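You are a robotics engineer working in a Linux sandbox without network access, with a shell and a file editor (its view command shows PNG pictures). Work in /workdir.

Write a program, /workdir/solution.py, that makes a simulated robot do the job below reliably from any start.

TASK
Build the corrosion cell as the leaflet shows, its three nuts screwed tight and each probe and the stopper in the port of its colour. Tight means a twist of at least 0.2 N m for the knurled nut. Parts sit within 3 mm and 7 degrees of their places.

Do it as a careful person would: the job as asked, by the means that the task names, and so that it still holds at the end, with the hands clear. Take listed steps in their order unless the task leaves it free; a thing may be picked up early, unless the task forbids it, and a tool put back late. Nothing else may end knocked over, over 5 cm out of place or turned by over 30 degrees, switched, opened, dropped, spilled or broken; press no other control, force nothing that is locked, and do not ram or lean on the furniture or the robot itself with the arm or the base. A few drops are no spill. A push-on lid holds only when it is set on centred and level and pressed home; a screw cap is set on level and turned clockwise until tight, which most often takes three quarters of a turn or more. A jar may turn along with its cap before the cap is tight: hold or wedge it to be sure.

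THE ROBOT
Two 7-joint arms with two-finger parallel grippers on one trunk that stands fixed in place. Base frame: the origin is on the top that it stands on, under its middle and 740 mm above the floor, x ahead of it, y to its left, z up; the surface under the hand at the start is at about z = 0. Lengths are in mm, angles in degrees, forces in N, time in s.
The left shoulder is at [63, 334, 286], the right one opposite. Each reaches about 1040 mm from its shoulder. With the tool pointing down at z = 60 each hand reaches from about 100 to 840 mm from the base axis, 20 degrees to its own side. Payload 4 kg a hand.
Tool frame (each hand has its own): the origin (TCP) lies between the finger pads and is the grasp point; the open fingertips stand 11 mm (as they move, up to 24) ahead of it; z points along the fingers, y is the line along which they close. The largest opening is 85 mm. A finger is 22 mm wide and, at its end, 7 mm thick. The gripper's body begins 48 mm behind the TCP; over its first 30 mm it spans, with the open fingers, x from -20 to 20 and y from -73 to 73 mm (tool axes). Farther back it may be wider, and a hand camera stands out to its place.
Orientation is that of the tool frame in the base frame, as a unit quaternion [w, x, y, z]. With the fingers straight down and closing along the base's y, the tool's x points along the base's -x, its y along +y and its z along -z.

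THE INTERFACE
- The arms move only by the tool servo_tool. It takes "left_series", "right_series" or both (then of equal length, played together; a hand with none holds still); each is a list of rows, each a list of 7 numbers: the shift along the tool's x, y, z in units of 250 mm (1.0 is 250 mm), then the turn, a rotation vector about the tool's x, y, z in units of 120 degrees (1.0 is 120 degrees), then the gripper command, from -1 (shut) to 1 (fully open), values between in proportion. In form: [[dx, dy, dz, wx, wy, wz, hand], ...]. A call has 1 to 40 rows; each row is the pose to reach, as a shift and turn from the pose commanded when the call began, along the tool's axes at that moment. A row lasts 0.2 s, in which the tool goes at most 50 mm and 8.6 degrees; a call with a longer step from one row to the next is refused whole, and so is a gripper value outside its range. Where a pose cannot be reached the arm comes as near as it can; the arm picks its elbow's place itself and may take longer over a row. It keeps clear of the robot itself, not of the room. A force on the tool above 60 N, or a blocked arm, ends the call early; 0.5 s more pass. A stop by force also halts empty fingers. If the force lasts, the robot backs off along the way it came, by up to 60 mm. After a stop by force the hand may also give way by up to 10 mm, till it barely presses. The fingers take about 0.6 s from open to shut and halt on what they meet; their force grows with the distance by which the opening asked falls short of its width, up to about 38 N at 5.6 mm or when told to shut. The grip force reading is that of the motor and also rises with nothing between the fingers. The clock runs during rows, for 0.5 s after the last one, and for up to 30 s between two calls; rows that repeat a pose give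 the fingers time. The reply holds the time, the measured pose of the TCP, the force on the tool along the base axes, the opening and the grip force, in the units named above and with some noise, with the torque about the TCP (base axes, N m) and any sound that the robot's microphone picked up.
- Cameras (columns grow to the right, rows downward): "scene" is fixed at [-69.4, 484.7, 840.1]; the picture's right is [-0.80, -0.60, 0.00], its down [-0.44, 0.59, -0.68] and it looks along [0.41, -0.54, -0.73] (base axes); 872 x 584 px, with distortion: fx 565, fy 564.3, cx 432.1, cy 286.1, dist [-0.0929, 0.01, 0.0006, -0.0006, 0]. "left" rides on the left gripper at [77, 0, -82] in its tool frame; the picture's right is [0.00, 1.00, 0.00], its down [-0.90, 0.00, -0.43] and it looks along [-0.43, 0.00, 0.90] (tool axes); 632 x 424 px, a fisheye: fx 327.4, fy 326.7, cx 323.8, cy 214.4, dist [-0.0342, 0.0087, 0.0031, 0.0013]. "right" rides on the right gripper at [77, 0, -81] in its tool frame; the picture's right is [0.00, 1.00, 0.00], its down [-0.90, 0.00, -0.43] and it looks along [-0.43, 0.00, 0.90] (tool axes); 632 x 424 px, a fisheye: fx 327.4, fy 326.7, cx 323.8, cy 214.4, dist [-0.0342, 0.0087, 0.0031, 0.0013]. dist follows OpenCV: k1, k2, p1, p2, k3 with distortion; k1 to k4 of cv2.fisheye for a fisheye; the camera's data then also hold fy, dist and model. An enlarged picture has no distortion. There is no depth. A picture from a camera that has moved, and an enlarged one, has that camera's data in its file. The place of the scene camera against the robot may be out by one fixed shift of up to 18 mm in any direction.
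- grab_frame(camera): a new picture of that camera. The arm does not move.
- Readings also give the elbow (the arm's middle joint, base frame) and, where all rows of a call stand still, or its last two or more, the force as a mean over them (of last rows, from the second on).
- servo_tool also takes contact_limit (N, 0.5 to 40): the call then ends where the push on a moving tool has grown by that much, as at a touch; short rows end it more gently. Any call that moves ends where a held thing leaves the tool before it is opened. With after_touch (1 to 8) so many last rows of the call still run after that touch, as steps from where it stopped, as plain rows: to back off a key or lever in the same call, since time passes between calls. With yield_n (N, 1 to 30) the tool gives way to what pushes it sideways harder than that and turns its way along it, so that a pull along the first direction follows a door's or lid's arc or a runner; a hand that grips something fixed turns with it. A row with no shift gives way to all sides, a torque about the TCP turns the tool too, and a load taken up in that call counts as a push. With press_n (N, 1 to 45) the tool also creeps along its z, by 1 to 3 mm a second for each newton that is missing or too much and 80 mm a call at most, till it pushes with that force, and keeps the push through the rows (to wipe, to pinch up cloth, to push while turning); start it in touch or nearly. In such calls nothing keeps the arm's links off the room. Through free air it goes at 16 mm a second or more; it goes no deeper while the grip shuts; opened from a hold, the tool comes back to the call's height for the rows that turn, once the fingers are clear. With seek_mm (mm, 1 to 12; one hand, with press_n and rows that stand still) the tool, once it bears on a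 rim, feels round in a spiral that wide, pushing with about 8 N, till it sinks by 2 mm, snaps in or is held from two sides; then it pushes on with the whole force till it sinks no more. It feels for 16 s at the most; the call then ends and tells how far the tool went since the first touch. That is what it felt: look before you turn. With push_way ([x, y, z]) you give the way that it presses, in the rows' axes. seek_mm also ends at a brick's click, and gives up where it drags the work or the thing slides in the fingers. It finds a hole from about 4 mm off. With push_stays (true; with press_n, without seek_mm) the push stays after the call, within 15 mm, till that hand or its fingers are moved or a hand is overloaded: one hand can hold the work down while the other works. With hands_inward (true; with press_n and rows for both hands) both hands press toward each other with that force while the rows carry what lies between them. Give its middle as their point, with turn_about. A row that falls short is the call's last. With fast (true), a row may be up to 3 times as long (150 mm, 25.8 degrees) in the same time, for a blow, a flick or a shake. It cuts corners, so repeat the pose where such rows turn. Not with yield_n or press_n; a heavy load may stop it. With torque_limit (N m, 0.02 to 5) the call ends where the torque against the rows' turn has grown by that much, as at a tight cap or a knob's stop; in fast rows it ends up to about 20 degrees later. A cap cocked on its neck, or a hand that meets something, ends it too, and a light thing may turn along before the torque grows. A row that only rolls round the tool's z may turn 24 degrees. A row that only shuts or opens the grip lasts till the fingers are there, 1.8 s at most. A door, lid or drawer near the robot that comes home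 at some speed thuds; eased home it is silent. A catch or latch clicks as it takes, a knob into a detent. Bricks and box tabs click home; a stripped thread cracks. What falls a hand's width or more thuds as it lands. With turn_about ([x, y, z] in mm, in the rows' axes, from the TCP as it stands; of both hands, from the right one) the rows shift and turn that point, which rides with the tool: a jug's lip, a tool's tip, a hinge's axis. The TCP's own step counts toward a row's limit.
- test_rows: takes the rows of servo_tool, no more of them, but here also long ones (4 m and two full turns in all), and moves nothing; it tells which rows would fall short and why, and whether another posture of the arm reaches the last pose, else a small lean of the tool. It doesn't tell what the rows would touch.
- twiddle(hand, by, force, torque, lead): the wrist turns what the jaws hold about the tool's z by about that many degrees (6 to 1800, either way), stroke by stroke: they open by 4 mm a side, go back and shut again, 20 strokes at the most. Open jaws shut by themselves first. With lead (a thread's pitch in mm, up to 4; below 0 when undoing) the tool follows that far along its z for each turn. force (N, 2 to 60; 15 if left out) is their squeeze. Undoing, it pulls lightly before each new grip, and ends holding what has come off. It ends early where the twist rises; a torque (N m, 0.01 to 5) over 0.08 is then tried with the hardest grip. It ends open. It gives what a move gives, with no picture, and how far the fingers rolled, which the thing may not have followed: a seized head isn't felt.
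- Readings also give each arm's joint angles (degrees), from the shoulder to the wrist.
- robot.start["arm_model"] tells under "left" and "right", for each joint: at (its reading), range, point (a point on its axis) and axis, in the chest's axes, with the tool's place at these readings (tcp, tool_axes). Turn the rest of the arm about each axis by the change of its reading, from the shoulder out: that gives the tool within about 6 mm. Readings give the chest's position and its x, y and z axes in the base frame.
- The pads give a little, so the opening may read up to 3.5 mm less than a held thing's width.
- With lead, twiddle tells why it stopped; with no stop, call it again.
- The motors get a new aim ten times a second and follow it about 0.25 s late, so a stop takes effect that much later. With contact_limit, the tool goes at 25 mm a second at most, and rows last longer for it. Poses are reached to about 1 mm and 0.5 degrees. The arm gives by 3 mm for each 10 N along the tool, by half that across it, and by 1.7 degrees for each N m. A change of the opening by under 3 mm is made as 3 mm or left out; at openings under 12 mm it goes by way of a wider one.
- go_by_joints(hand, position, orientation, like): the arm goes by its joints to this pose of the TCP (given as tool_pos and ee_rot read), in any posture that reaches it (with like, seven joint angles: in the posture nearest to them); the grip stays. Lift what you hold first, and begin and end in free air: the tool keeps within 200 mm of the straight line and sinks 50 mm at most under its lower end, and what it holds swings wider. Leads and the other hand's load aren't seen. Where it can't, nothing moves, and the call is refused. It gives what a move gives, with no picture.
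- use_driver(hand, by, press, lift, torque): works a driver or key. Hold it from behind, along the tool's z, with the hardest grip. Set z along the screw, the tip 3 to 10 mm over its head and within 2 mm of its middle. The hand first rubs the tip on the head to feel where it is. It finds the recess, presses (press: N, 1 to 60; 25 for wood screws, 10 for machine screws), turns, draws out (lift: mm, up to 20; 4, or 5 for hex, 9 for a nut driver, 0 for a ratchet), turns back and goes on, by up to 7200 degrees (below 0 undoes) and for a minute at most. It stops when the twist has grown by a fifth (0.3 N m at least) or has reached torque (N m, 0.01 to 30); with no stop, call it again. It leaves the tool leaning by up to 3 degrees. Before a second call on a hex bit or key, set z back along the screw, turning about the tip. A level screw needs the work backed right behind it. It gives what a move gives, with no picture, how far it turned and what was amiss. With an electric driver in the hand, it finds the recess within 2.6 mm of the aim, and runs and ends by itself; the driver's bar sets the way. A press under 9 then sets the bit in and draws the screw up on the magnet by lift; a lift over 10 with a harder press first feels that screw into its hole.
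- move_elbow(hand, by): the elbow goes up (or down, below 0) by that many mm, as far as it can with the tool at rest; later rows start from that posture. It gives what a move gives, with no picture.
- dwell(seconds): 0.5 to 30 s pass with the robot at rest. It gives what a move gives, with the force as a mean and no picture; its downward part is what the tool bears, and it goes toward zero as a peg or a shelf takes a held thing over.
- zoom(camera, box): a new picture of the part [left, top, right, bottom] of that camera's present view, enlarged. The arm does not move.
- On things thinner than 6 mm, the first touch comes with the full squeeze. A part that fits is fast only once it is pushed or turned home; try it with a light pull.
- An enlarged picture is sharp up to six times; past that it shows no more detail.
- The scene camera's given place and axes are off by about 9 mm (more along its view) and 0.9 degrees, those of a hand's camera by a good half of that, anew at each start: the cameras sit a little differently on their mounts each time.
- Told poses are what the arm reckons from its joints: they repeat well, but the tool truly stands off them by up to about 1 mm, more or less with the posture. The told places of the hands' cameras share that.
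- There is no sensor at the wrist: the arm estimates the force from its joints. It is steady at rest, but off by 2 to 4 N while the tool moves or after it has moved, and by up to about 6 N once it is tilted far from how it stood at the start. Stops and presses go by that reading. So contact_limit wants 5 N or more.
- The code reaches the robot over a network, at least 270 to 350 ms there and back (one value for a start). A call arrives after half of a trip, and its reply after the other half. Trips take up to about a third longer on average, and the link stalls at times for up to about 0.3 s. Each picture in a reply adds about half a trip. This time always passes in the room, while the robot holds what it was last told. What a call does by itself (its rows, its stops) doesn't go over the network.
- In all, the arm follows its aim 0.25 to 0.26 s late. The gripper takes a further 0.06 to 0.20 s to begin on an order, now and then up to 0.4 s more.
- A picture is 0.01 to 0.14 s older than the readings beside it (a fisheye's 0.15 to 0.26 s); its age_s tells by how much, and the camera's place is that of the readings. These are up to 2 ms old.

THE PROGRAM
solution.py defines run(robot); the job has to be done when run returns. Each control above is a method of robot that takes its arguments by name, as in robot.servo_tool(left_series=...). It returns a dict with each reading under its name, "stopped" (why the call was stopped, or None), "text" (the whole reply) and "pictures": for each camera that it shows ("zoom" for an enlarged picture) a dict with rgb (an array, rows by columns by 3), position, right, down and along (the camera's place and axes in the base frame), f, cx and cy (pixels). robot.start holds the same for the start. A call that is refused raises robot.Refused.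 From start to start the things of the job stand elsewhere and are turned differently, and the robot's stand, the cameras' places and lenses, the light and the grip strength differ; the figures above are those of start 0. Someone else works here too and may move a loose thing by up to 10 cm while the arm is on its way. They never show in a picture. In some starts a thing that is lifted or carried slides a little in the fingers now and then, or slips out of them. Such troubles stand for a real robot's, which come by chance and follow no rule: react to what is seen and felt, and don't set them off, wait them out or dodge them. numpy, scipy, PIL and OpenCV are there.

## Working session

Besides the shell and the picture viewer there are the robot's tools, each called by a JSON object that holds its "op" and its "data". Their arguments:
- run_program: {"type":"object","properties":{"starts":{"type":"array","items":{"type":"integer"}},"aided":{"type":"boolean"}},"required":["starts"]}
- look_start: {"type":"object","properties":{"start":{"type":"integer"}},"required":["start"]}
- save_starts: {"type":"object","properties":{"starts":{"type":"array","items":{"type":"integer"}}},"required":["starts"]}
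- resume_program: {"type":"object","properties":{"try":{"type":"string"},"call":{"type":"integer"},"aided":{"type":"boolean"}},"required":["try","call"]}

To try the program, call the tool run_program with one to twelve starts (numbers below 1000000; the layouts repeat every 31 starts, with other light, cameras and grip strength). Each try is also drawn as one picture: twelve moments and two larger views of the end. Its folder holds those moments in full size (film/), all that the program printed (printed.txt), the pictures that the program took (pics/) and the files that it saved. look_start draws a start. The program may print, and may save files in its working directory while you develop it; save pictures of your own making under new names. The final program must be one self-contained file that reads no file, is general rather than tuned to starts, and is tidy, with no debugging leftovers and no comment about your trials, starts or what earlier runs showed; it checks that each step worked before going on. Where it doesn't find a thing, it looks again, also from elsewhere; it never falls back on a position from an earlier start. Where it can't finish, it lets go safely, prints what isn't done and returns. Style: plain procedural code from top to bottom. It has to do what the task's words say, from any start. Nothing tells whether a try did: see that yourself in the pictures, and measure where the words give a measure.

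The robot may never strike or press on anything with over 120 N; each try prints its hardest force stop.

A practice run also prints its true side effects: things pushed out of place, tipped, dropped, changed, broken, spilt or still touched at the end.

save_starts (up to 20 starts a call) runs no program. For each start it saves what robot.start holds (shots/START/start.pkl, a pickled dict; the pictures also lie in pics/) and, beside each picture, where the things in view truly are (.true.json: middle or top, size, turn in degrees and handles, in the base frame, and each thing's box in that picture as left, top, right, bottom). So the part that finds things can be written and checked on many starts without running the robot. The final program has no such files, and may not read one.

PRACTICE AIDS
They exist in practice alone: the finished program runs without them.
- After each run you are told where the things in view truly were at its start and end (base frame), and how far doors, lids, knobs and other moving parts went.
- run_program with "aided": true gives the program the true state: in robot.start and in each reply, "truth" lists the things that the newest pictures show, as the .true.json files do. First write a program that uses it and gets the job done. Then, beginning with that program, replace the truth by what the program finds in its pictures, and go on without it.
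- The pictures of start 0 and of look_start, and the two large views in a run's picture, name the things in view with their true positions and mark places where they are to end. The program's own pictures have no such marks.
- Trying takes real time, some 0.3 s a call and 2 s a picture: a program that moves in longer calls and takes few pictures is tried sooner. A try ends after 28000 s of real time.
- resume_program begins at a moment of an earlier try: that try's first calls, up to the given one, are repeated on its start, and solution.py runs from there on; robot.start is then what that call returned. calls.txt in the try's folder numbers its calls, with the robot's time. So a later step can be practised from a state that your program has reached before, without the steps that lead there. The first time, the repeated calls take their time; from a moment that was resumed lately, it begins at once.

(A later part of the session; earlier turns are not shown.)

```bash
cd /workdir; cat src/p0_head.py src/p1_motion.py
```

```text
"""Builds the corrosion cell: disc, cap, tube, lid, three nuts, then the probes and the stopper.

Lengths are in mm and angles in degrees, in the base frame unless noted. A hand's heading is the
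bearing of its camera side; its lean tips the wrist toward that side. A thing's place is the middle
of its foot (for a probe, of the foot of its handle).
"""
import itertools
import math
from types import SimpleNamespace

import cv2
import numpy as np
from scipy import ndimage
from scipy.optimize import least_squares
from scipy.spatial import ConvexHull
from scipy.spatial.transform import Rotation

# The robot.
HANDS = ("left", "right")
SIDE = {"left": 1, "right": -1}
SHOULDER = {"left": np.array([60.0, 330.0, 286.0]), "right": np.array([60.0, -330.0, 286.0])}
UPPER_ARM, FOREARM, WRIST_TO_TCP = 420.8, 314.3, 309.4
CAMERA_PLACE = np.array([77.0, 0.0, -81.7])
CAMERA_AXES = Rotation.from_matrix([[0, -0.9026, -0.4305], [1, 0, 0], [0, -0.4305, 0.9026]]).as_matrix()
UP = np.array([0.0, 0.0, 1.0])
TRAVEL_HEIGHT, HOVER = 330.0, 120.0
NUDGES = ((0, 0), (0, 0), (1.5, 0), (-1.5, 0), (0, 1.5), (0, -1.5), (3, 0), (-3, 0))
HEADINGS = np.arange(-180.0, 180.0, 10.0)
LEANS, TIPPING_LEANS = (0, 8, -8, 15, -15, 25, -25, 35, -35, 45, -45, -55), range(-75, 50, 5)
SKEWS = {"tube": (90,), "probe": (0, 20, -20, 40, -40), "cap": (90, 30, -30, 60, -60), "nut": (90, 30, -30, 60, -60)}
SWEEPS = ((340, 0), (260, 60), (480, -60))
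MAP_STEP = 3.0
MAP_X, MAP_Y = np.arange(-150.0, 750.0, MAP_STEP), np.arange(-675.0, 720.0, MAP_STEP)

# The kit. width: between the pads; gap: from the foot up to the fingertips; wall: from the axis to the grip;
# slant: the most that the fingers may stand off the axis; lies: the tilts at which it rests and can be told apart.
SHAPES = {
    "disc": SimpleNamespace(radius=19.65, height=14.0, width=40.0, gap=5.0, wall=0.0, slant=55, lies=(0,)),
    "cap": SimpleNamespace(radius=25.8, height=12.0, width=51.5, gap=3.0, wall=0.0, slant=180, lies=(0, 90, 180)),
    "tube": SimpleNamespace(radius=55.2, height=80.0, width=5.0, gap=56.0, wall=52.6, slant=37, lies=(0, 90)),
    "lid": SimpleNamespace(radius=83.4, height=30.0, width=27.3, gap=14.0, wall=0.0, slant=55, lies=(0,)),
    "nut": SimpleNamespace(radius=12.9, height=16.0, width=26.5, gap=3.0, wall=0.0, slant=180, lies=(0, 90, 180)),
    "probe": SimpleNamespace(radius=8.15, height=26.0, width=16.8, gap=5.0, wall=0.0, slant=100, lies=(0, 90)),
}
SEAT_HEIGHT = {"disc": 14.0, "cap": 19.0, "tube": 14.0, "lid": 94.0, "nut": 110.0}
ENTRY = {"disc": 4.0, "cap": 9.0, "tube": 12.0, "lid": 27.0, "nut": 11.0}
PITCH, THREAD, TIGHT = 1.0, 6.0, 0.2
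RIM_PRESS, LID_PRESS = 45.0, 68.0  # In N. The grip force counts toward the press on the lid.
PLATE_HALF, PLATE_TOP, RING_RADIUS, RING_TOP = 85.0, 14.0, 24.7, 17.3
STUD_RADIUS, STUD_BEARINGS, STUD_TOP = 68.5, (90.0, 200.0, 340.0), 121.0
LID_THICKNESS, LID_FLAT, BOSS_RADIUS, PORT_RADIUS = 10.0, 65.8, 13.5, 35.9
PAINT_RADIUS, PAINT_RISE, STUD_HOLE, TUBE_BORE = 12.3, 1.7, 3.4, 50.1
HUB_RADIUS, HUB_HEIGHT, ROD_RADIUS = 6.5, 5.0, 3.3
BORES = {"cap": 11.9, "nut": 3.0}
RECESSES = {"cap": ((21.1, 0.0), (11.9, 10.0)), "nut": ((3.4, 0.0),)}  # The rings seen from below: radius and height.
HOLDER_HALF, HOLDER_TOP = (82.0, 50.3), 100.0
LEAFLET_HALF, LEAFLET_DEPTH, LEAFLET_TOP = 210.0, 145.0, 264.0
FIXTURES = ("leaflet", "base", "holder")
NUTS = ("first nut", "second nut", "third nut")
# In the leaflet's order: colour, length of rod under the handle, bearing of the port on the lid (None: the boss).
PROBES = {
    "reference electrode": ("blue", 86.0, None),
    "first graphite electrode": ("red", 62.0, 18.0),
    "second graphite electrode": ("red", 62.0, 162.0),
    "port stopper": ("black", 16.0, 306.0),
    "temperature probe": ("yellow", 54.0, 234.0),
    "gas tube": ("green", 70.0, 90.0),
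}

# Colours against the table's: middle and spread of log brightness, log red over green and log blue over green.
COLOURS = {
    "plate": ((-0.66, 0.03, 0.01), (0.22, 0.04, 0.04)),
    "grey": ((-0.33, 0.01, 0.03), (0.1, 0.03, 0.03)),
    "white": ((0.45, 0.02, -0.02), (0.15, 0.06, 0.06)),
    "cream": ((0.03, 0.04, -0.06), (0.25, 0.025, 0.02)),
    "teal": ((-0.2, -0.11, 0.02), (0.25, 0.04, 0.035)),
    "brass": ((0.0, 0.2, -0.62), (0.7, 0.15, 0.2)),
    "orange": ((-0.16, 0.66, -0.87), (0.5, 0.14, 0.25)),
    "red": ((-0.6, 1.1, -0.15), (0.6, 0.35, 0.2)),
    "green": ((-0.8, -0.73, -0.64), (0.6, 0.28, 0.2)),
    "yellow": ((-0.2, 0.24, -1.3), (0.6, 0.12, 0.35)),
    "blue": ((-0.5, -0.38, 0.54), (0.6, 0.22, 0.18)),
    "black": ((-1.25, 0.04, 0.0), (0.35, 0.08, 0.08)),
    "red ring": ((-0.15, 0.55, -0.04), (0.35, 0.2, 0.1)),
    "green ring": ((-0.15, -0.33, -0.3), (0.35, 0.13, 0.13)),
    "yellow ring": ((0.15, 0.17, -0.55), (0.3, 0.12, 0.2)),
}
PAINTS = {"disc": "edge", "cap": "orange", "tube": "teal", "lid": "white", "nut": "brass"}
# The share of a thing's edges that a picture must bear out.
LEAST_SUPPORT = {"base": 0.55, "holder": 0.4, "leaflet": 0.3, "lid": 0.45, "tube": 0.2, "disc": 0.42, "cap": 0.5, "nut": 0.47, "probe": 0.4}
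UPENDED_BONUS = {"cap": -0.05, "nut": 0.12}  # A nut on its head still shows most of an upright one's edges.

state = SimpleNamespace()


class Unfinished(Exception):
    """The job cannot go on."""


# ---------------------------------------------------------------- geometry

def turn(axis, degrees):
    return cv2.Rodrigues(np.asarray(axis, float) * math.radians(degrees))[0]


def rotvec(R):
    return Rotation.from_matrix(R).as_rotvec(degrees=True)


def wrap(degrees):
    return (degrees + 180.0) % 360.0 - 180.0


def bearing(v):
    return math.degrees(math.atan2(v[1], v[0]))


def spoke(degrees):
    """Level unit vectors at these bearings."""
    a = np.radians(degrees)
    return np.stack([np.cos(a), np.sin(a), np.zeros_like(a)], -1)


def apart(a, b):
    """Distance as seen from above."""
    return math.hypot(a[0] - b[0], a[1] - b[1])


def level_with(p, z):
    return np.array([p[0], p[1], z], float)


def circle(radius, z, count):
    return radius * spoke(np.arange(count) * 360.0 / count) + z * UP


def drum(radius, low, high, count):
    return np.vstack([circle(radius, low, count), circle(radius, high, count)])


def lid_rim(z, count):
    return np.maximum(circle(SHAPES["lid"].radius, z, count), [-math.inf, -LID_FLAT, -math.inf])


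def grid(xs, ys, zs):
    return np.stack(np.meshgrid(xs, ys, zs, indexing="ij"), -1).reshape(-1, 3).astype(float)


def new_thing(name, at, yaw=0.0):
    kind = "nut" if name in NUTS else "probe" if name in PROBES else name
    return SimpleNamespace(name=name, kind=kind, at=np.array(at, float), axes=turn(UP, yaw), in_port=False)


def copy_of(thing):
    return SimpleNamespace(**vars(thing))


def yaw_of(thing):
    return bearing(thing.axes[:, 0])


def tilt_of(thing):
    return math.degrees(math.acos(np.clip(thing.axes[2, 2], -1, 1)))


def lie_of(thing):
    """0 for a thing that stands about upright, 180 for one on its head, else 90."""
    return 0 if tilt_of(thing) < 20 else 180 if tilt_of(thing) > 160 else 90


def righting(axis):
    """The small turn that sets an axis straight up, level or straight down, whichever is nearest."""
    nearest = max((UP, -UP, spoke(bearing(axis))), key=lambda way: way @ axis)
    return turn(np.cross(axis, nearest), math.degrees(1))


def on(thing, points):
    """Points given in a thing's own frame, in the base frame."""
    return thing.at + np.asarray(points, float) @ thing.axes.T


def middle_of(thing):
    return on(thing, SHAPES[thing.kind].height / 2 * UP)


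def rod_of(name):
    return PROBES[name][1] if name in PROBES else 0.0


def underside(thing, up=UP):
    """How far down a round thing reaches, but for its rod."""
    shape, cosine = SHAPES[thing.kind], np.clip(thing.axes[:, 2] @ up, -1, 1)
    return thing.at @ up + min(0.0, shape.height * cosine) - shape.radius * math.sqrt(1 - cosine ** 2)


def laid(name, place, tilt, toward=0.0, yaw=None):
    """A thing that rests on a place, with its top tilted toward a bearing."""
    thing = new_thing(name, place, toward if yaw is None else yaw)
    if tilt:
        thing.axes = turn(spoke(toward + 90), tilt) @ thing.axes
        thing.at = thing.at + place - level_with(middle_of(thing), underside(thing))
    return thing


def upended(thing):
    other = copy_of(thing)
    other.at, other.axes = on(thing, SHAPES[thing.kind].height * UP), thing.axes @ turn([0, 1, 0], 180)
    return other
# ---------------------------------------------------------------- moving the arms

def tool_axes(heading, lean=0.0):
    return turn(UP, heading) @ np.diag([1.0, -1.0, -1.0]) @ turn([0, 1, 0], -lean)


def heading_of(R):
    return bearing(R[:, 1]) + 90.0


def fingertip(width):
    """How far the fingertips stand ahead of the TCP at this opening."""
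    return math.sqrt(57.5 ** 2 - (width / 2 - 5.5) ** 2) - 33.0


def wrist_of(hand, p, R):
    """From the shoulder to the wrist, with the tool in that pose."""
    return p - WRIST_TO_TCP * R[:, 2] - SHOULDER[hand]


def twist_of(hand, p, R):
    """The hand's heading against the way in which its arm points."""
    return wrap(heading_of(R) - bearing(wrist_of(hand, p, R)))


def posture(hand, p, R):
    """Joint angles that put the tool there with the elbow up."""
    wrist = wrist_of(hand, p, R)
    d, azimuth = np.linalg.norm(wrist), bearing(wrist)
    a, b = UPPER_ARM, FOREARM
    elbow = math.degrees(math.acos(np.clip((d * d - a * a - b * b) / (2 * a * b), -1, 1)))
    pitch = math.degrees(math.acos(wrist[2] / d) - math.acos(np.clip((a * a + d * d - b * b) / (2 * a * d), -1, 1)))
    M = (turn(UP, azimuth) @ turn([0, 1, 0], pitch + elbow)).T @ R @ turn(UP, 180)
    roll = (bearing(M[:, 2]) + 90) % 180 - 90
    M = turn(UP, -roll) @ M
    bend, spin = math.degrees(math.atan2(M[0, 2], M[2, 2])), math.degrees(math.atan2(M[1, 0], M[1, 1]))
    s = SIDE[hand]
    return np.array([-s * azimuth, pitch, 0.0, elbow, s * roll, bend, s * spin])


def ask(method, **arguments):
    reply = getattr(state.robot, method)(**arguments)
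    if "clock" in reply:
        state.now = reply
    return reply


def tool_pose(hand):
    w, x, y, z = state.now[hand + "_ee_rot"]
    return np.array(state.now[hand + "_tool_pos"], float), Rotation.from_quat([x, y, z, w]).as_matrix()


def track(hand, p, R, sure):
    """Keeps up the estimate of the pose last commanded, from which the next rows count."""
    measured_p, measured_R = tool_pose(hand)
    shift, twist = measured_p - p, rotvec(measured_R @ R.T)
    if not sure or np.linalg.norm(shift) > 1.5 or np.linalg.norm(twist) > 0.8:
        state.aim[hand], state.trust[hand] = (measured_p, measured_R), 1
        return
    n = state.trust[hand] = min(state.trust[hand] + 1, 4)
    state.aim[hand] = (p + shift / n, turn(twist, 1 / n) @ R)


def rows_to(hand, poses):
    p0, R0 = state.aim[hand]
    return np.array([[*(R0.T @ (p - p0) / 250), *(rotvec(R0.T @ R) / 120), state.grip[hand]] for p, R in poses]).tolist()


def play(hand, poses, **options):
    """Goes through the poses, in calls short enough to turn by less than half a turn."""
    for first in range(0, len(poses), 24):
        chunk = poses[first:first + 24]
        reply = ask("servo_tool", **{hand + "_series": rows_to(hand, chunk)}, **options)
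        track(hand, *chunk[-1], sure=not reply["stopped"] and "press_n" not in options)
        if reply["stopped"]:
            break
    return reply


def steps(first, last, step):
    """Poses along the straight line from one pose to another."""
    (p0, R0), (p, R) = first, last
    twist = rotvec(R @ R0.T)
    n = max(1, math.ceil(np.linalg.norm(p - p0) / step), math.ceil(np.linalg.norm(twist) / 7))
    return [(p0 + (p - p0) * k / n, turn(twist, k / n) @ R0) for k in range(1, n + 1)]


def move(hand, p, R=None, step=30.0, **options):
    poses = steps(state.aim[hand], (p, state.aim[hand][1] if R is None else R), step)
    return play(hand, poses + poses[-1:], **options)


def set_opening(hand, width):
    state.grip[hand] = float(np.clip(width / 42.5 - 1, -1, 1))
    return play(hand, [state.aim[hand]] * 2)


def opening(hand):
    return float(state.now[hand + "_width"])


def around(hand, outward, radius, z, twist=0.0, lean=0.0):
    """A pose in polar terms about the hand's shoulder; outward is the angle away from the other arm."""
    azimuth = outward * SIDE[hand]
    return SHOULDER[hand] * [1, 1, 0] + radius * spoke(azimuth) + z * UP, tool_axes(azimuth + twist, lean)


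def swing(hand, p, R):
    """Goes by the joints, which also puts the elbow up again. Both ends must be high in free air."""
    x, y, z, w = Rotation.from_matrix(R).as_quat().tolist()
    try:
        reply = ask("go_by_joints", hand=hand, position=p.tolist(), orientation=[w, x, y, z], like=posture(hand, p, R).tolist())
    except state.robot.Refused:
        return False
    state.trust[hand] = 4
    track(hand, p, R, sure=not reply["stopped"])
    return np.linalg.norm(tool_pose(hand)[0] - p) < 10


def cross(hand, p, R):
    """Swings to a pose; where that is refused, by way of a pose ahead of the shoulder."""
    detours = [around(hand, outward, 380, 400) for outward in (-10, -35, 15)]
    return swing(hand, p, R) or any(swing(hand, *detour) and swing(hand, p, R) for detour in detours)


def within_reach(hand, p, R):
    """The pose, moved toward or away from the shoulder as far as the arm's length calls for."""
    wrist = wrist_of(hand, p, R)
    radius, (least, most) = math.hypot(wrist[0], wrist[1]), np.sqrt(np.maximum(np.array([260.0, 715.0]) ** 2 - wrist[2] ** 2, 0.0))
    return p + (np.clip(radius, least, most) - radius) * spoke(bearing(wrist)), R


def overhead(hand, p, R):
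    """The upright pose at travelling height over a lower one."""
    if p[2] > TRAVEL_HEIGHT - 5:
        return p, R
    return within_reach(hand, level_with(p, TRAVEL_HEIGHT), tool_axes(heading_of(R)))


def rise(hand):
    if state.aim[hand][0][2] < TRAVEL_HEIGHT - 5:
        move(hand, *overhead(hand, *state.aim[hand]), step=40)


def park(hand):
    if not state.parked[hand]:
        rise(hand)
        state.parked[hand] = cross(hand, *around(hand, 40, 350, 420))


def travel(hand, p, R):
    """Takes an empty hand up, over everything on the table and down to the pose. The other arm stands aside."""
    park(HANDS[1 - HANDS.index(hand)])
    rise(hand)
    state.parked[hand] = False
    top = overhead(hand, p, R)
    if not cross(hand, *top):
        return False
    if p[2] < top[0][2]:
        move(hand, p, R, step=40)
    return np.linalg.norm(tool_pose(hand)[0] - p) < 10


def reaches(hand, p, R):
    """Asks the robot whether a straight line from here ends at that pose."""
    reply = ask("test_rows", **{hand + "_series": rows_to(hand, [(p, R)])})
    return "fall short" not in reply["text"]
```

```bash
cd /workdir; cat src/p5_task.py | head -430
```

```text
# ---------------------------------------------------------------- taking, carrying and setting down

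def seat_of(name):
    """Where a part belongs, going by the newest sight of the base or the lid."""
    base, lid, kind = state.things["base"], state.things["lid"], state.things[name].kind
    if kind == "probe":
        port = PROBES[name][2]
        at = on(lid, SHAPES["lid"].height * UP if port is None else PORT_RADIUS * spoke(port) + LID_THICKNESS * UP)
    elif kind == "nut":
        at = on(lid, STUD_RADIUS * spoke(state.studs[name]) + (SEAT_HEIGHT[kind] - SEAT_HEIGHT["lid"]) * UP)
    else:
        at = on(base, SEAT_HEIGHT[kind] * UP)
    return as_goal(new_thing(name, at, yaw_of(base)), seat=True)


def is_seated(name):
    thing, seat = state.things[name], seat_of(name)
    aligned = tilt_of(thing) < 4 and (name != "lid" or abs(wrap(yaw_of(thing) - yaw_of(seat))) < 3)
    return aligned and np.linalg.norm(thing.at - seat.at) < 2.5


def holds(plan):
    return state.grip[plan.hand] == -1 and opening(plan.hand) > 2 and state.now[plan.hand + "_grasp_force"] > 10


def holds_as_planned(plan):
    """Whether the opening is the thing's width. A makeshift grip may turn the thing, so any width will do for it."""
    return holds(plan) and (plan.makeshift or -3.6 < opening(plan.hand) - plan.width < 2.5)


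def hold_on(thing, hand):
    """A thing's place and axes in the tool's frame."""
    p, R = tool_pose(hand)
    return SimpleNamespace(at=R.T @ (thing.at - p), axes=R.T @ thing.axes)


def square_up(hold, kind, grip):
    """Corrects a hold for the pads having centred the thing and set its axis along their faces."""
    axis, pinch = hold.axes[:, 2], (fingertip(grip.width) - 8) * UP
    R = turn(np.cross(axis, axis * [1, 0, 1]), math.degrees(1))
    hold.at, hold.axes = pinch + R @ (hold.at - pinch), R @ hold.axes
    hold.at[1] = -grip.side * SHAPES[kind].wall


def follow(name, hand):
    """Notes a held thing where the tool now has it."""
    thing, (p, R) = state.things[name], tool_pose(hand)
    thing.at, thing.axes = p + R @ state.hold.at, R @ state.hold.axes


def let_go(hand, way):
    set_opening(hand, opening(hand) + 13)
    p, R = state.aim[hand]
    play(hand, steps((p, R), (p + 25 * way, R), 8) + steps((p + 25 * way, R), (p + 110 * way, R), 30))


def take(name, plan):
    """Looks at a thing from above and from close by, grips it and lifts it. Tells whether it did."""
    thing, hand = state.things[name], plan.hand
    planned = copy_of(thing)
    p, R = grip_pose(thing, plan.take, plan)
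    way = way_in(thing.kind, R)
    set_opening(hand, plan.width + plan.play)
    if not travel(hand, p + HOVER * way, R) or not reaches(hand, p, R):
        return False
    for stand_off in (45, 0):
        note("take", name, stand_off)
        seen = sight(name, look(hand), either_way_up=True)
        as_planned = seen and apart(thing.at, planned.at) < 6 and np.linalg.norm(rotvec(thing.axes @ planned.axes.T)) < 10
        aim = grip_pose(thing, plan.take, plan)[0] + stand_off * way
        if not as_planned or move(hand, aim, R, contact_limit=12)["stopped"]:
            move(hand, p + HOVER * way, R, step=15)
            if not seen:
                find_again(name, hand)
            return False
    set_opening(hand, 0)
    if not holds_as_planned(plan):
        set_opening(hand, max(opening(hand), plan.width) + 13)
        move(hand, p + HOVER * way, R, step=15)
        return False
    note("gripped", name)
    state.hold, thing.in_port = hold_on(thing, hand), False
    if not plan.makeshift:
        square_up(state.hold, thing.kind, plan)
    move(hand, aim + 110 * way, R, step=15)
    return True


def pose_for(plan):
    """The tool's pose that has the held thing level at the plan's goal."""
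    R = tool_axes(plan.leave, plan.lean + plan.tip)
    R = righting(R @ state.hold.axes[:, 2]) @ R
    if plan.goal.seat and plan.goal.kind == "lid":
        R = turn(UP, yaw_of(plan.goal) - bearing(R @ state.hold.axes[:, 0])) @ R
    return plan.goal.at - R @ state.hold.at, R


def plan_route(name, plan, over_goal, leaving, arriving, twist):
    """How a held thing passes all others on its way to a pose over its goal: best low, and over the bare table.

    The hand climbs to a first pose with the axes leaving, goes from start to end, and comes down from a last pose with
    the axes arriving. It twists either early, from first to start, or late, from end to last.
    """
    hand, shape, here = plan.hand, SHAPES[state.things[name].kind], state.aim[plan.hand]
    load = state.hold.at + drum(shape.radius, -rod_of(name), shape.height, 16) @ state.hold.axes.T
    boxes, rows = np.vstack([hand_boxes(plan.width), [[load.min(0), load.max(0)]]]), obstacles([name])
    bystanders, lowest, best = obstacles([name, *state.cell]), max(here[0][2], over_goal[0][2]), None
    for z in np.arange(lowest, max(lowest, 370) + 1, 15):
        first, last = within_reach(hand, level_with(here[0], z), leaving), within_reach(hand, level_with(over_goal[0], z), arriving)
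        climbs = [steps(low, high, 40) for low, high in ((here, first), (over_goal, last))]
        for early, bow in itertools.product({twist, 0.0}, (0, -70, 70, -140, 140)):
            starts = [(first[0], turn(UP, angle) @ leaving) for angle in np.linspace(0, early, 8)]
            ends = [(last[0], turn(UP, angle) @ arriving) for angle in np.linspace(early - twist, 0, 8)]
            poses = route(hand, starts[-1], ends[0], bow)
            passed = starts + poses + ends + [pose for climb in climbs for pose in climb[len(climb) // 2:]]
            lack = max(0.0, 18 - min(room(boxes, *pose, rows) for pose in passed))
            cost = lack + z / 50 + abs(bow) / 100 + 0.5 * (early != twist) + 0.4 * overflown(poses, bystanders)
            if cost < cost_of(best):
                best = SimpleNamespace(first=first, start=starts[-1], end=ends[0], last=last, early=early, bow=bow, cost=cost)
        if best.cost < z / 50 + 0.3:
            break
    note("carry", name, best.cost, best.first[0][2], best.bow, best.early, twist)
    return best


def carry(name, plan):
    """Takes a held thing to a place over its goal. Tells whether it got there."""
    hand, kind = plan.hand, state.things[name].kind
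    (p0, R0), (p, R) = state.aim[hand], pose_for(plan)
    p = p + max(plan.goal.entry + 50, 110 - plan.goal.at[2]) * way_in(kind, R)
    leaving, arriving = [tool_axes(heading_of(axes)) if plan.tip else axes for axes in (R0, R)]
    twist = twist_of(hand, p, arriving) - twist_of(hand, p0, leaving)
    twist = twist if (plan.tip or not plan.lean) and abs(twist) > 40 else 0.0
    way = plan_route(name, plan, (p, R), leaving, arriving, twist)
    going = (way.first[0][2] < p0[2] + 2 and not plan.tip) or not move(hand, *way.first, step=25)["stopped"]
    if going and way.early:
        going = swing(hand, *way.start) and holds(plan)
    going = going and not play(hand, route(hand, state.aim[hand], way.end, way.bow))["stopped"]
    if going and way.early != twist:
        going = swing(hand, *way.last) and holds(plan)
    return going and not move(hand, p, R, step=25)["stopped"] and np.linalg.norm(tool_pose(hand)[0] - p) < 10


def sight_load(name, plan):
    """Measures anew how a thing sits in the grip and where its seat is. Tells whether both are still there."""
    hand, kind = plan.hand, state.things[name].kind
    view = look(hand)
    follow(name, hand)
    if not holds(plan):
        return False
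    if sight_held(name, view):
        state.hold = hold_on(state.things[name], hand)
    if plan.goal.seat and kind != "lid" and apart(state.things[name].at, plan.goal.at) < 20:
        if not sight_cell(view) and "lid" not in state.cell:
            return False
        plan.goal = seat_of(name)
    return True


def has_caught(name, plan):
    """Whether a thing that was lowered has stopped short of its goal. On the table it may come down with one edge first."""
    thing, highest = state.things[name], plan.goal.at[2] + (2 if plan.goal.entry else 12)
    follow(name, plan.hand)
    note("touch", name, thing.at - plan.goal.at)
    if thing.at[2] > highest:
        sight_load(name, plan)
    return holds(plan) and thing.at[2] > highest


def set_down(name, plan):
    """Lowers a held thing to its goal by sight and then by touch; where it catches, feels round and tries to the side."""
    thing, hand, entry = state.things[name], plan.hand, plan.goal.entry
    note("over", name)
    if not sight_load(name, plan):
        return False
    for nudge in NUDGES:
        p, R = pose_for(plan)
        move(hand, p + (entry + 10) * UP, R, step=6, contact_limit=12)
        note("enter", name, nudge)
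        if not sight_load(name, plan):
            return False
        p, R = pose_for(plan)
        p = p + turn(UP, heading_of(R)) @ [*nudge, 0]
        above = (p + (entry + 8) * UP, R)
        poses = steps(state.aim[hand], above, 3) + [above] + steps(above, (p - 3 * UP, R), 3)
        play(hand, poses + poses[-1:], contact_limit=8)
        caught = has_caught(name, plan)
        if caught and plan.goal.seat and thing.kind != "probe":
            play(hand, [state.aim[hand]] * 2, press_n=8, seek_mm=3, push_way=(R.T @ -UP).tolist())
            caught = has_caught(name, plan)
        if not caught:
            return holds(plan)
        move(hand, state.aim[hand][0] + (plan.goal.at[2] + entry + 10 - thing.at[2]) * UP, step=6)
    return False


def deliver(name, plan):
    """Carries a held thing to the plan's goal and leaves it there. Tells whether it did; if not, it may still be held."""
    thing, hand = state.things[name], plan.hand
    note("lifted", name)
    arrived = sight_load(name, plan) and carry(name, plan) and set_down(name, plan)
    if holds(plan) and not arrived:
        return False
    follow(name, hand)
    if apart(thing.at, plan.goal.at) < 6:
        thing.at[2], thing.axes = plan.goal.at[2], righting(thing.axes[:, 2]) @ thing.axes
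        thing.in_port = plan.goal.seat and name in PROBES
    if arrived:
        let_go(hand, way_in(thing.kind, state.aim[hand][1]))
    note("after", name)
    if plan.makeshift or not (arrived and sight_left(name, look(hand))):
        find_again(name, hand)
    return arrived


def sight_left(name, view):
    """Checks on a thing that the hand has just left, and on the cell that it may stand in."""
    thing = state.things[name]
    if name != "lid" and apart(thing.at, state.things["base"].at) < PLATE_HALF:
        sight_cell(view)
    return stands_in_port(thing, view) if thing.in_port else sight(name, view)


def study_base(hand, heading):
    """Looks at the base from close above, and for it if it is not there."""
    p, R = grip_pose(seat_of("lid"), heading, new_grip("lid"))
    set_opening(hand, 85)
    note("study", "base")
    if travel(hand, p + 90 * UP, R) and not sight_cell(look(hand)):
        before, parts = state.things["base"], {name: state.things.pop(name) for name in state.cell[1:]}
        find_again("base", hand)
        state.things.update(parts)
        move_cell(before)


def put_back(name, plan, origin):
    """Returns a held thing that did not go in to where it was taken from."""
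    deliver(name, SimpleNamespace(**{**vars(plan), "leave": plan.take, "tip": 0.0, "goal": as_goal(origin)}))
    if holds(plan):
        raise Unfinished(f"the {name} goes neither to its seat nor back")
    if "lid" not in state.cell:
        study_base(plan.hand, plan.leave)


def fit_part(name):
    """Brings a part to its seat, by way of the table where no one grip does it, and tries again after a mishap."""
    shunned = []
    for _ in range(24):
        plan = plan_move(name, seat_of(name), shunned)
        if not plan:
            raise Unfinished(f"no grip reaches the {name}")
        note("plan", name, plan)
        if name == "lid" and plan.goal.seat:
            study_base(plan.hand, plan.leave)  # The lid will hide it.
            plan.goal = seat_of(name)
        origin = copy_of(state.things[name])
        if take(name, plan):
            if deliver(name, plan) and is_seated(name):
                state.cell.append(name)
                return
            if holds(plan):
                put_back(name, plan, origin)
        shunned = shunned + [plan] if apart(origin.at, state.things[name].at) < 6 else []
    raise Unfinished(f"the {name} does not go to its seat")


# ---------------------------------------------------------------- the nuts

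def stroke(hand, back, forth=0.0, sink=0.0):
    """Opens, rolls back, shuts on the nut and turns it clockwise."""
    p, R = state.aim[hand]
    loose = (SHAPES["nut"].width + 10) / 42.5 - 1
    out = np.linspace(0, back, math.ceil(back / 22.5) + 1).tolist() + [back]
    home = np.linspace(0, 1, math.ceil(forth / 22.5) + 1).tolist() + [1.0]
    rows = [[0, 0, 0, 0, 0, -angle / 120, loose] for angle in out]
    rows += [[0, 0, share * sink / 250, 0, 0, (share * forth - back) / 120, -1] for share in home]
    reply = ask("servo_tool", **{hand + "_series": rows})
    state.grip[hand] = -1.0
    track(hand, p + sink * R[:, 2], R @ turn(UP, forth - back), sure=not reply["stopped"])


def view_of_stud(name, hand):
    """A new view of a nut on its stud, with the cell and so the stud measured anew."""
    view = look(hand)
    sight_cell(view)
    state.things[name].at = level_with(seat_of(name).at, state.things[name].at[2])
    return view


def stand_over(name, hand, p, R):
    """Takes the open hand to a place over a nut on its stud, and measures the nut from there."""
    set_opening(hand, SHAPES["nut"].width + 13)
    if not travel(hand, p + 60 * UP, R):
        raise Unfinished(f"the {hand} arm finds no way to the {name}")
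    note("stand", name)
    if not sight(name, view_of_stud(name, hand)):
        raise Unfinished(f"the {name} is not seen on its stud")


def press_along(hand, shift, force, roll=0.0):
    """Shifts and rolls the aim of a tool that presses down. The arm is springy, so the tool lags behind."""
    p, R = state.aim[hand]
    poses = steps((p, R), (p + shift, R @ turn(UP, roll)), 4)
    return play(hand, poses + poses[-1:] * 2, press_n=force, push_way=(R.T @ -UP).tolist())


def press_home(hand, back):
    """A stroke in which the fingertips press the lid down beside the nut, so that even a weak grip gets the nut tight."""
    stroke(hand, back)
    force = float(np.clip(LID_PRESS - state.now[hand + "_grasp_force"], 15, 45))
    (p, R), spring = state.aim[hand], np.zeros(3)
    for roll in (0, 0, 10, 10, 10, 10, 10, 10):
        drift = level_with(p - tool_pose(hand)[0], 0)  # A fingertip that sticks drags the tool aside.
        spring += drift
        if press_along(hand, drift, force, roll)["stopped"]:
            break
        note("home", roll, (tool_pose(hand)[0] - p) @ tool_pose(hand)[1], spring, np.array(state.now[hand + "_wrist_force"]))
    press_along(hand, -spring, 4)  # Fingers that open under a load splay.
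    set_opening(hand, SHAPES["nut"].width + 13)
    move(hand, p, R @ turn(UP, 60), step=4)


def turn_nut(name, stance, degrees, home=False):
    """Turns a nut on its stud, stroke by stroke, and measures its height afterward."""
    nut, hand = state.things[name], stance.hand
    stand_over(name, hand, *grip_pose(nut, stance.heading, stance))
    if move(hand, *grip_pose(nut, stance.heading, stance), contact_limit=12)["stopped"]:
        raise Unfinished(f"the fingers do not get round the {name}")
    count = math.ceil(degrees / (2 * stance.sweep))
    sweep, sink = degrees / count, min(PITCH * degrees / 360, max(0.0, thread_left(name)))
    for k in range(count):
        stroke(hand, sweep if k else sweep / 2, sweep, sink / count)
        if not holds_as_planned(stance):
            raise Unfinished(f"the {name} is no longer between the fingers")
    if home:
        press_home(hand, sweep / 2 + 30)
        press_home(hand, 60)
    set_opening(hand, SHAPES["nut"].width + 13)
    move(hand, state.aim[hand][0] + 60 * UP, step=15)
    nut.at = nut.at - sink * UP
    note("turned", name)
    sight_height(name, view_of_stud(name, hand))


def push_nut(name):
    """Presses the shut fingertips on a nut's rim and pushes it round. Tells whether it is down and bears the twist asked for."""
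    nut, push = state.things[name], plan_push(name)
    hand, along = push.hand, spoke(push.way)
    stand_over(name, hand, *rim_pose(nut, push))
    p, R = rim_pose(nut, push)
    set_opening(hand, 0)
    move(hand, p + 8 * UP, R, step=15)
    move(hand, p - 6 * UP, R, step=2, contact_limit=8)
    reply = press_along(hand, 0 * along, RIM_PRESS)
    start, pushed, slid, twist = tool_pose(hand)[0], 0.0, 0.0, 0.0
    nut.at = nut.at + (start[2] - p[2]) * UP
    note("rim", name, push, start - p, thread_left(name))
    while not reply["stopped"] and twist < 1.4 * TIGHT and slid < 6 and pushed < 40:
        reply = press_along(hand, 4 * along, RIM_PRESS)
        pushed, slid = pushed + 4, (tool_pose(hand)[0] - start) @ along
        twist = max(twist, -along @ reply[hand + "_wrist_force"] * SHAPES["nut"].radius / 1000)
        note("slid", name, pushed, slid, np.array(reply[hand + "_wrist_force"]) @ np.array([along, spoke(push.way + 90), UP]).T)
    if not reply["stopped"]:
        press_along(hand, (slid - pushed) * along, RIM_PRESS)
    move(hand, state.aim[hand][0] + 60 * UP, step=6)
    note("pushed", name, twist)
    return twist >= TIGHT and -THREAD < thread_left(name) < THREAD / 2


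def thread_left(name):
    """How far a nut stands above the lid."""
    return state.things[name].at[2] - state.things["lid"].at[2] - LID_THICKNESS


def handiest_nut(stud):
    """Of the nuts that are not on a stud yet, the one that is easiest to bring to this one."""
    options = []
    for name in [name for name in NUTS if name not in state.studs]:
        state.studs[name] = stud
        plan = plan_move(name, seat_of(name), ())
        del state.studs[name]
        options.append((cost_of(plan) + 30 * bool(plan and not plan.goal.seat), name))
    return min(options)[1]


def fit_nuts():
    """Runs all three nuts down to just short of the lid, so that it is not pulled askew, then tightens them in turn."""
    stances = {}
    for stud in STUD_BEARINGS:
        name = handiest_nut(stud)
        state.studs[name] = stud
        fit_part(name)
        stances[name] = plan_stance(name)
        turn_nut(name, stances[name], 360 * THREAD / PITCH - 120)
    loose = list(state.studs)
    for name in loose:
        turn_nut(name, stances[name], 540)
    for degrees in (180, 720, 720, 720):
        for name in loose:
            turn_nut(name, stances[name], degrees, home=True)
        loose = [name for name in loose if not push_nut(name)]
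    if loose:
        print(f"Turned home, but not felt to be tight: {', '.join(loose)}.")


# ---------------------------------------------------------------- the job

def begin(robot):
    state.robot, state.now = robot, robot.start
    state.aim = {hand: tool_pose(hand) for hand in HANDS}
    state.trust, state.grip = dict.fromkeys(HANDS, 1), dict.fromkeys(HANDS, 1.0)
    state.parked, state.calibrated = dict.fromkeys(HANDS, False), dict.fromkeys(HANDS, False)
    state.mounts = {hand: np.zeros(6) for hand in HANDS}
    state.things, state.cell, state.studs, state.table_tone = {}, ["base"], {}, {}


def clear_hands():
    """Sets down by touch whatever a hand still holds, and takes both hands away."""
    for hand in HANDS:
        if state.grip[hand] == -1 and opening(hand) > 1.5:
            move(hand, level_with(state.aim[hand][0], 20), step=5, contact_limit=8)
            let_go(hand, UP)
    for hand in HANDS:
        park(hand)


def run(robot):
    begin(robot)
    to_do = ["disc", "cap", "tube", "lid", "nuts", *PROBES]
    try:
```

```bash
cd /workdir; cat src/p5_task.py | tail -n +431
```

```text
        survey()
        while to_do:
            if to_do[0] == "nuts":
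                fit_nuts()
            else:
                fit_part(to_do[0])
            del to_do[0]
    except (Unfinished, robot.Refused) as trouble:
        print(f"Stopped: {trouble}. Not done: {', '.join(to_do)}.")
    clear_hands()
```

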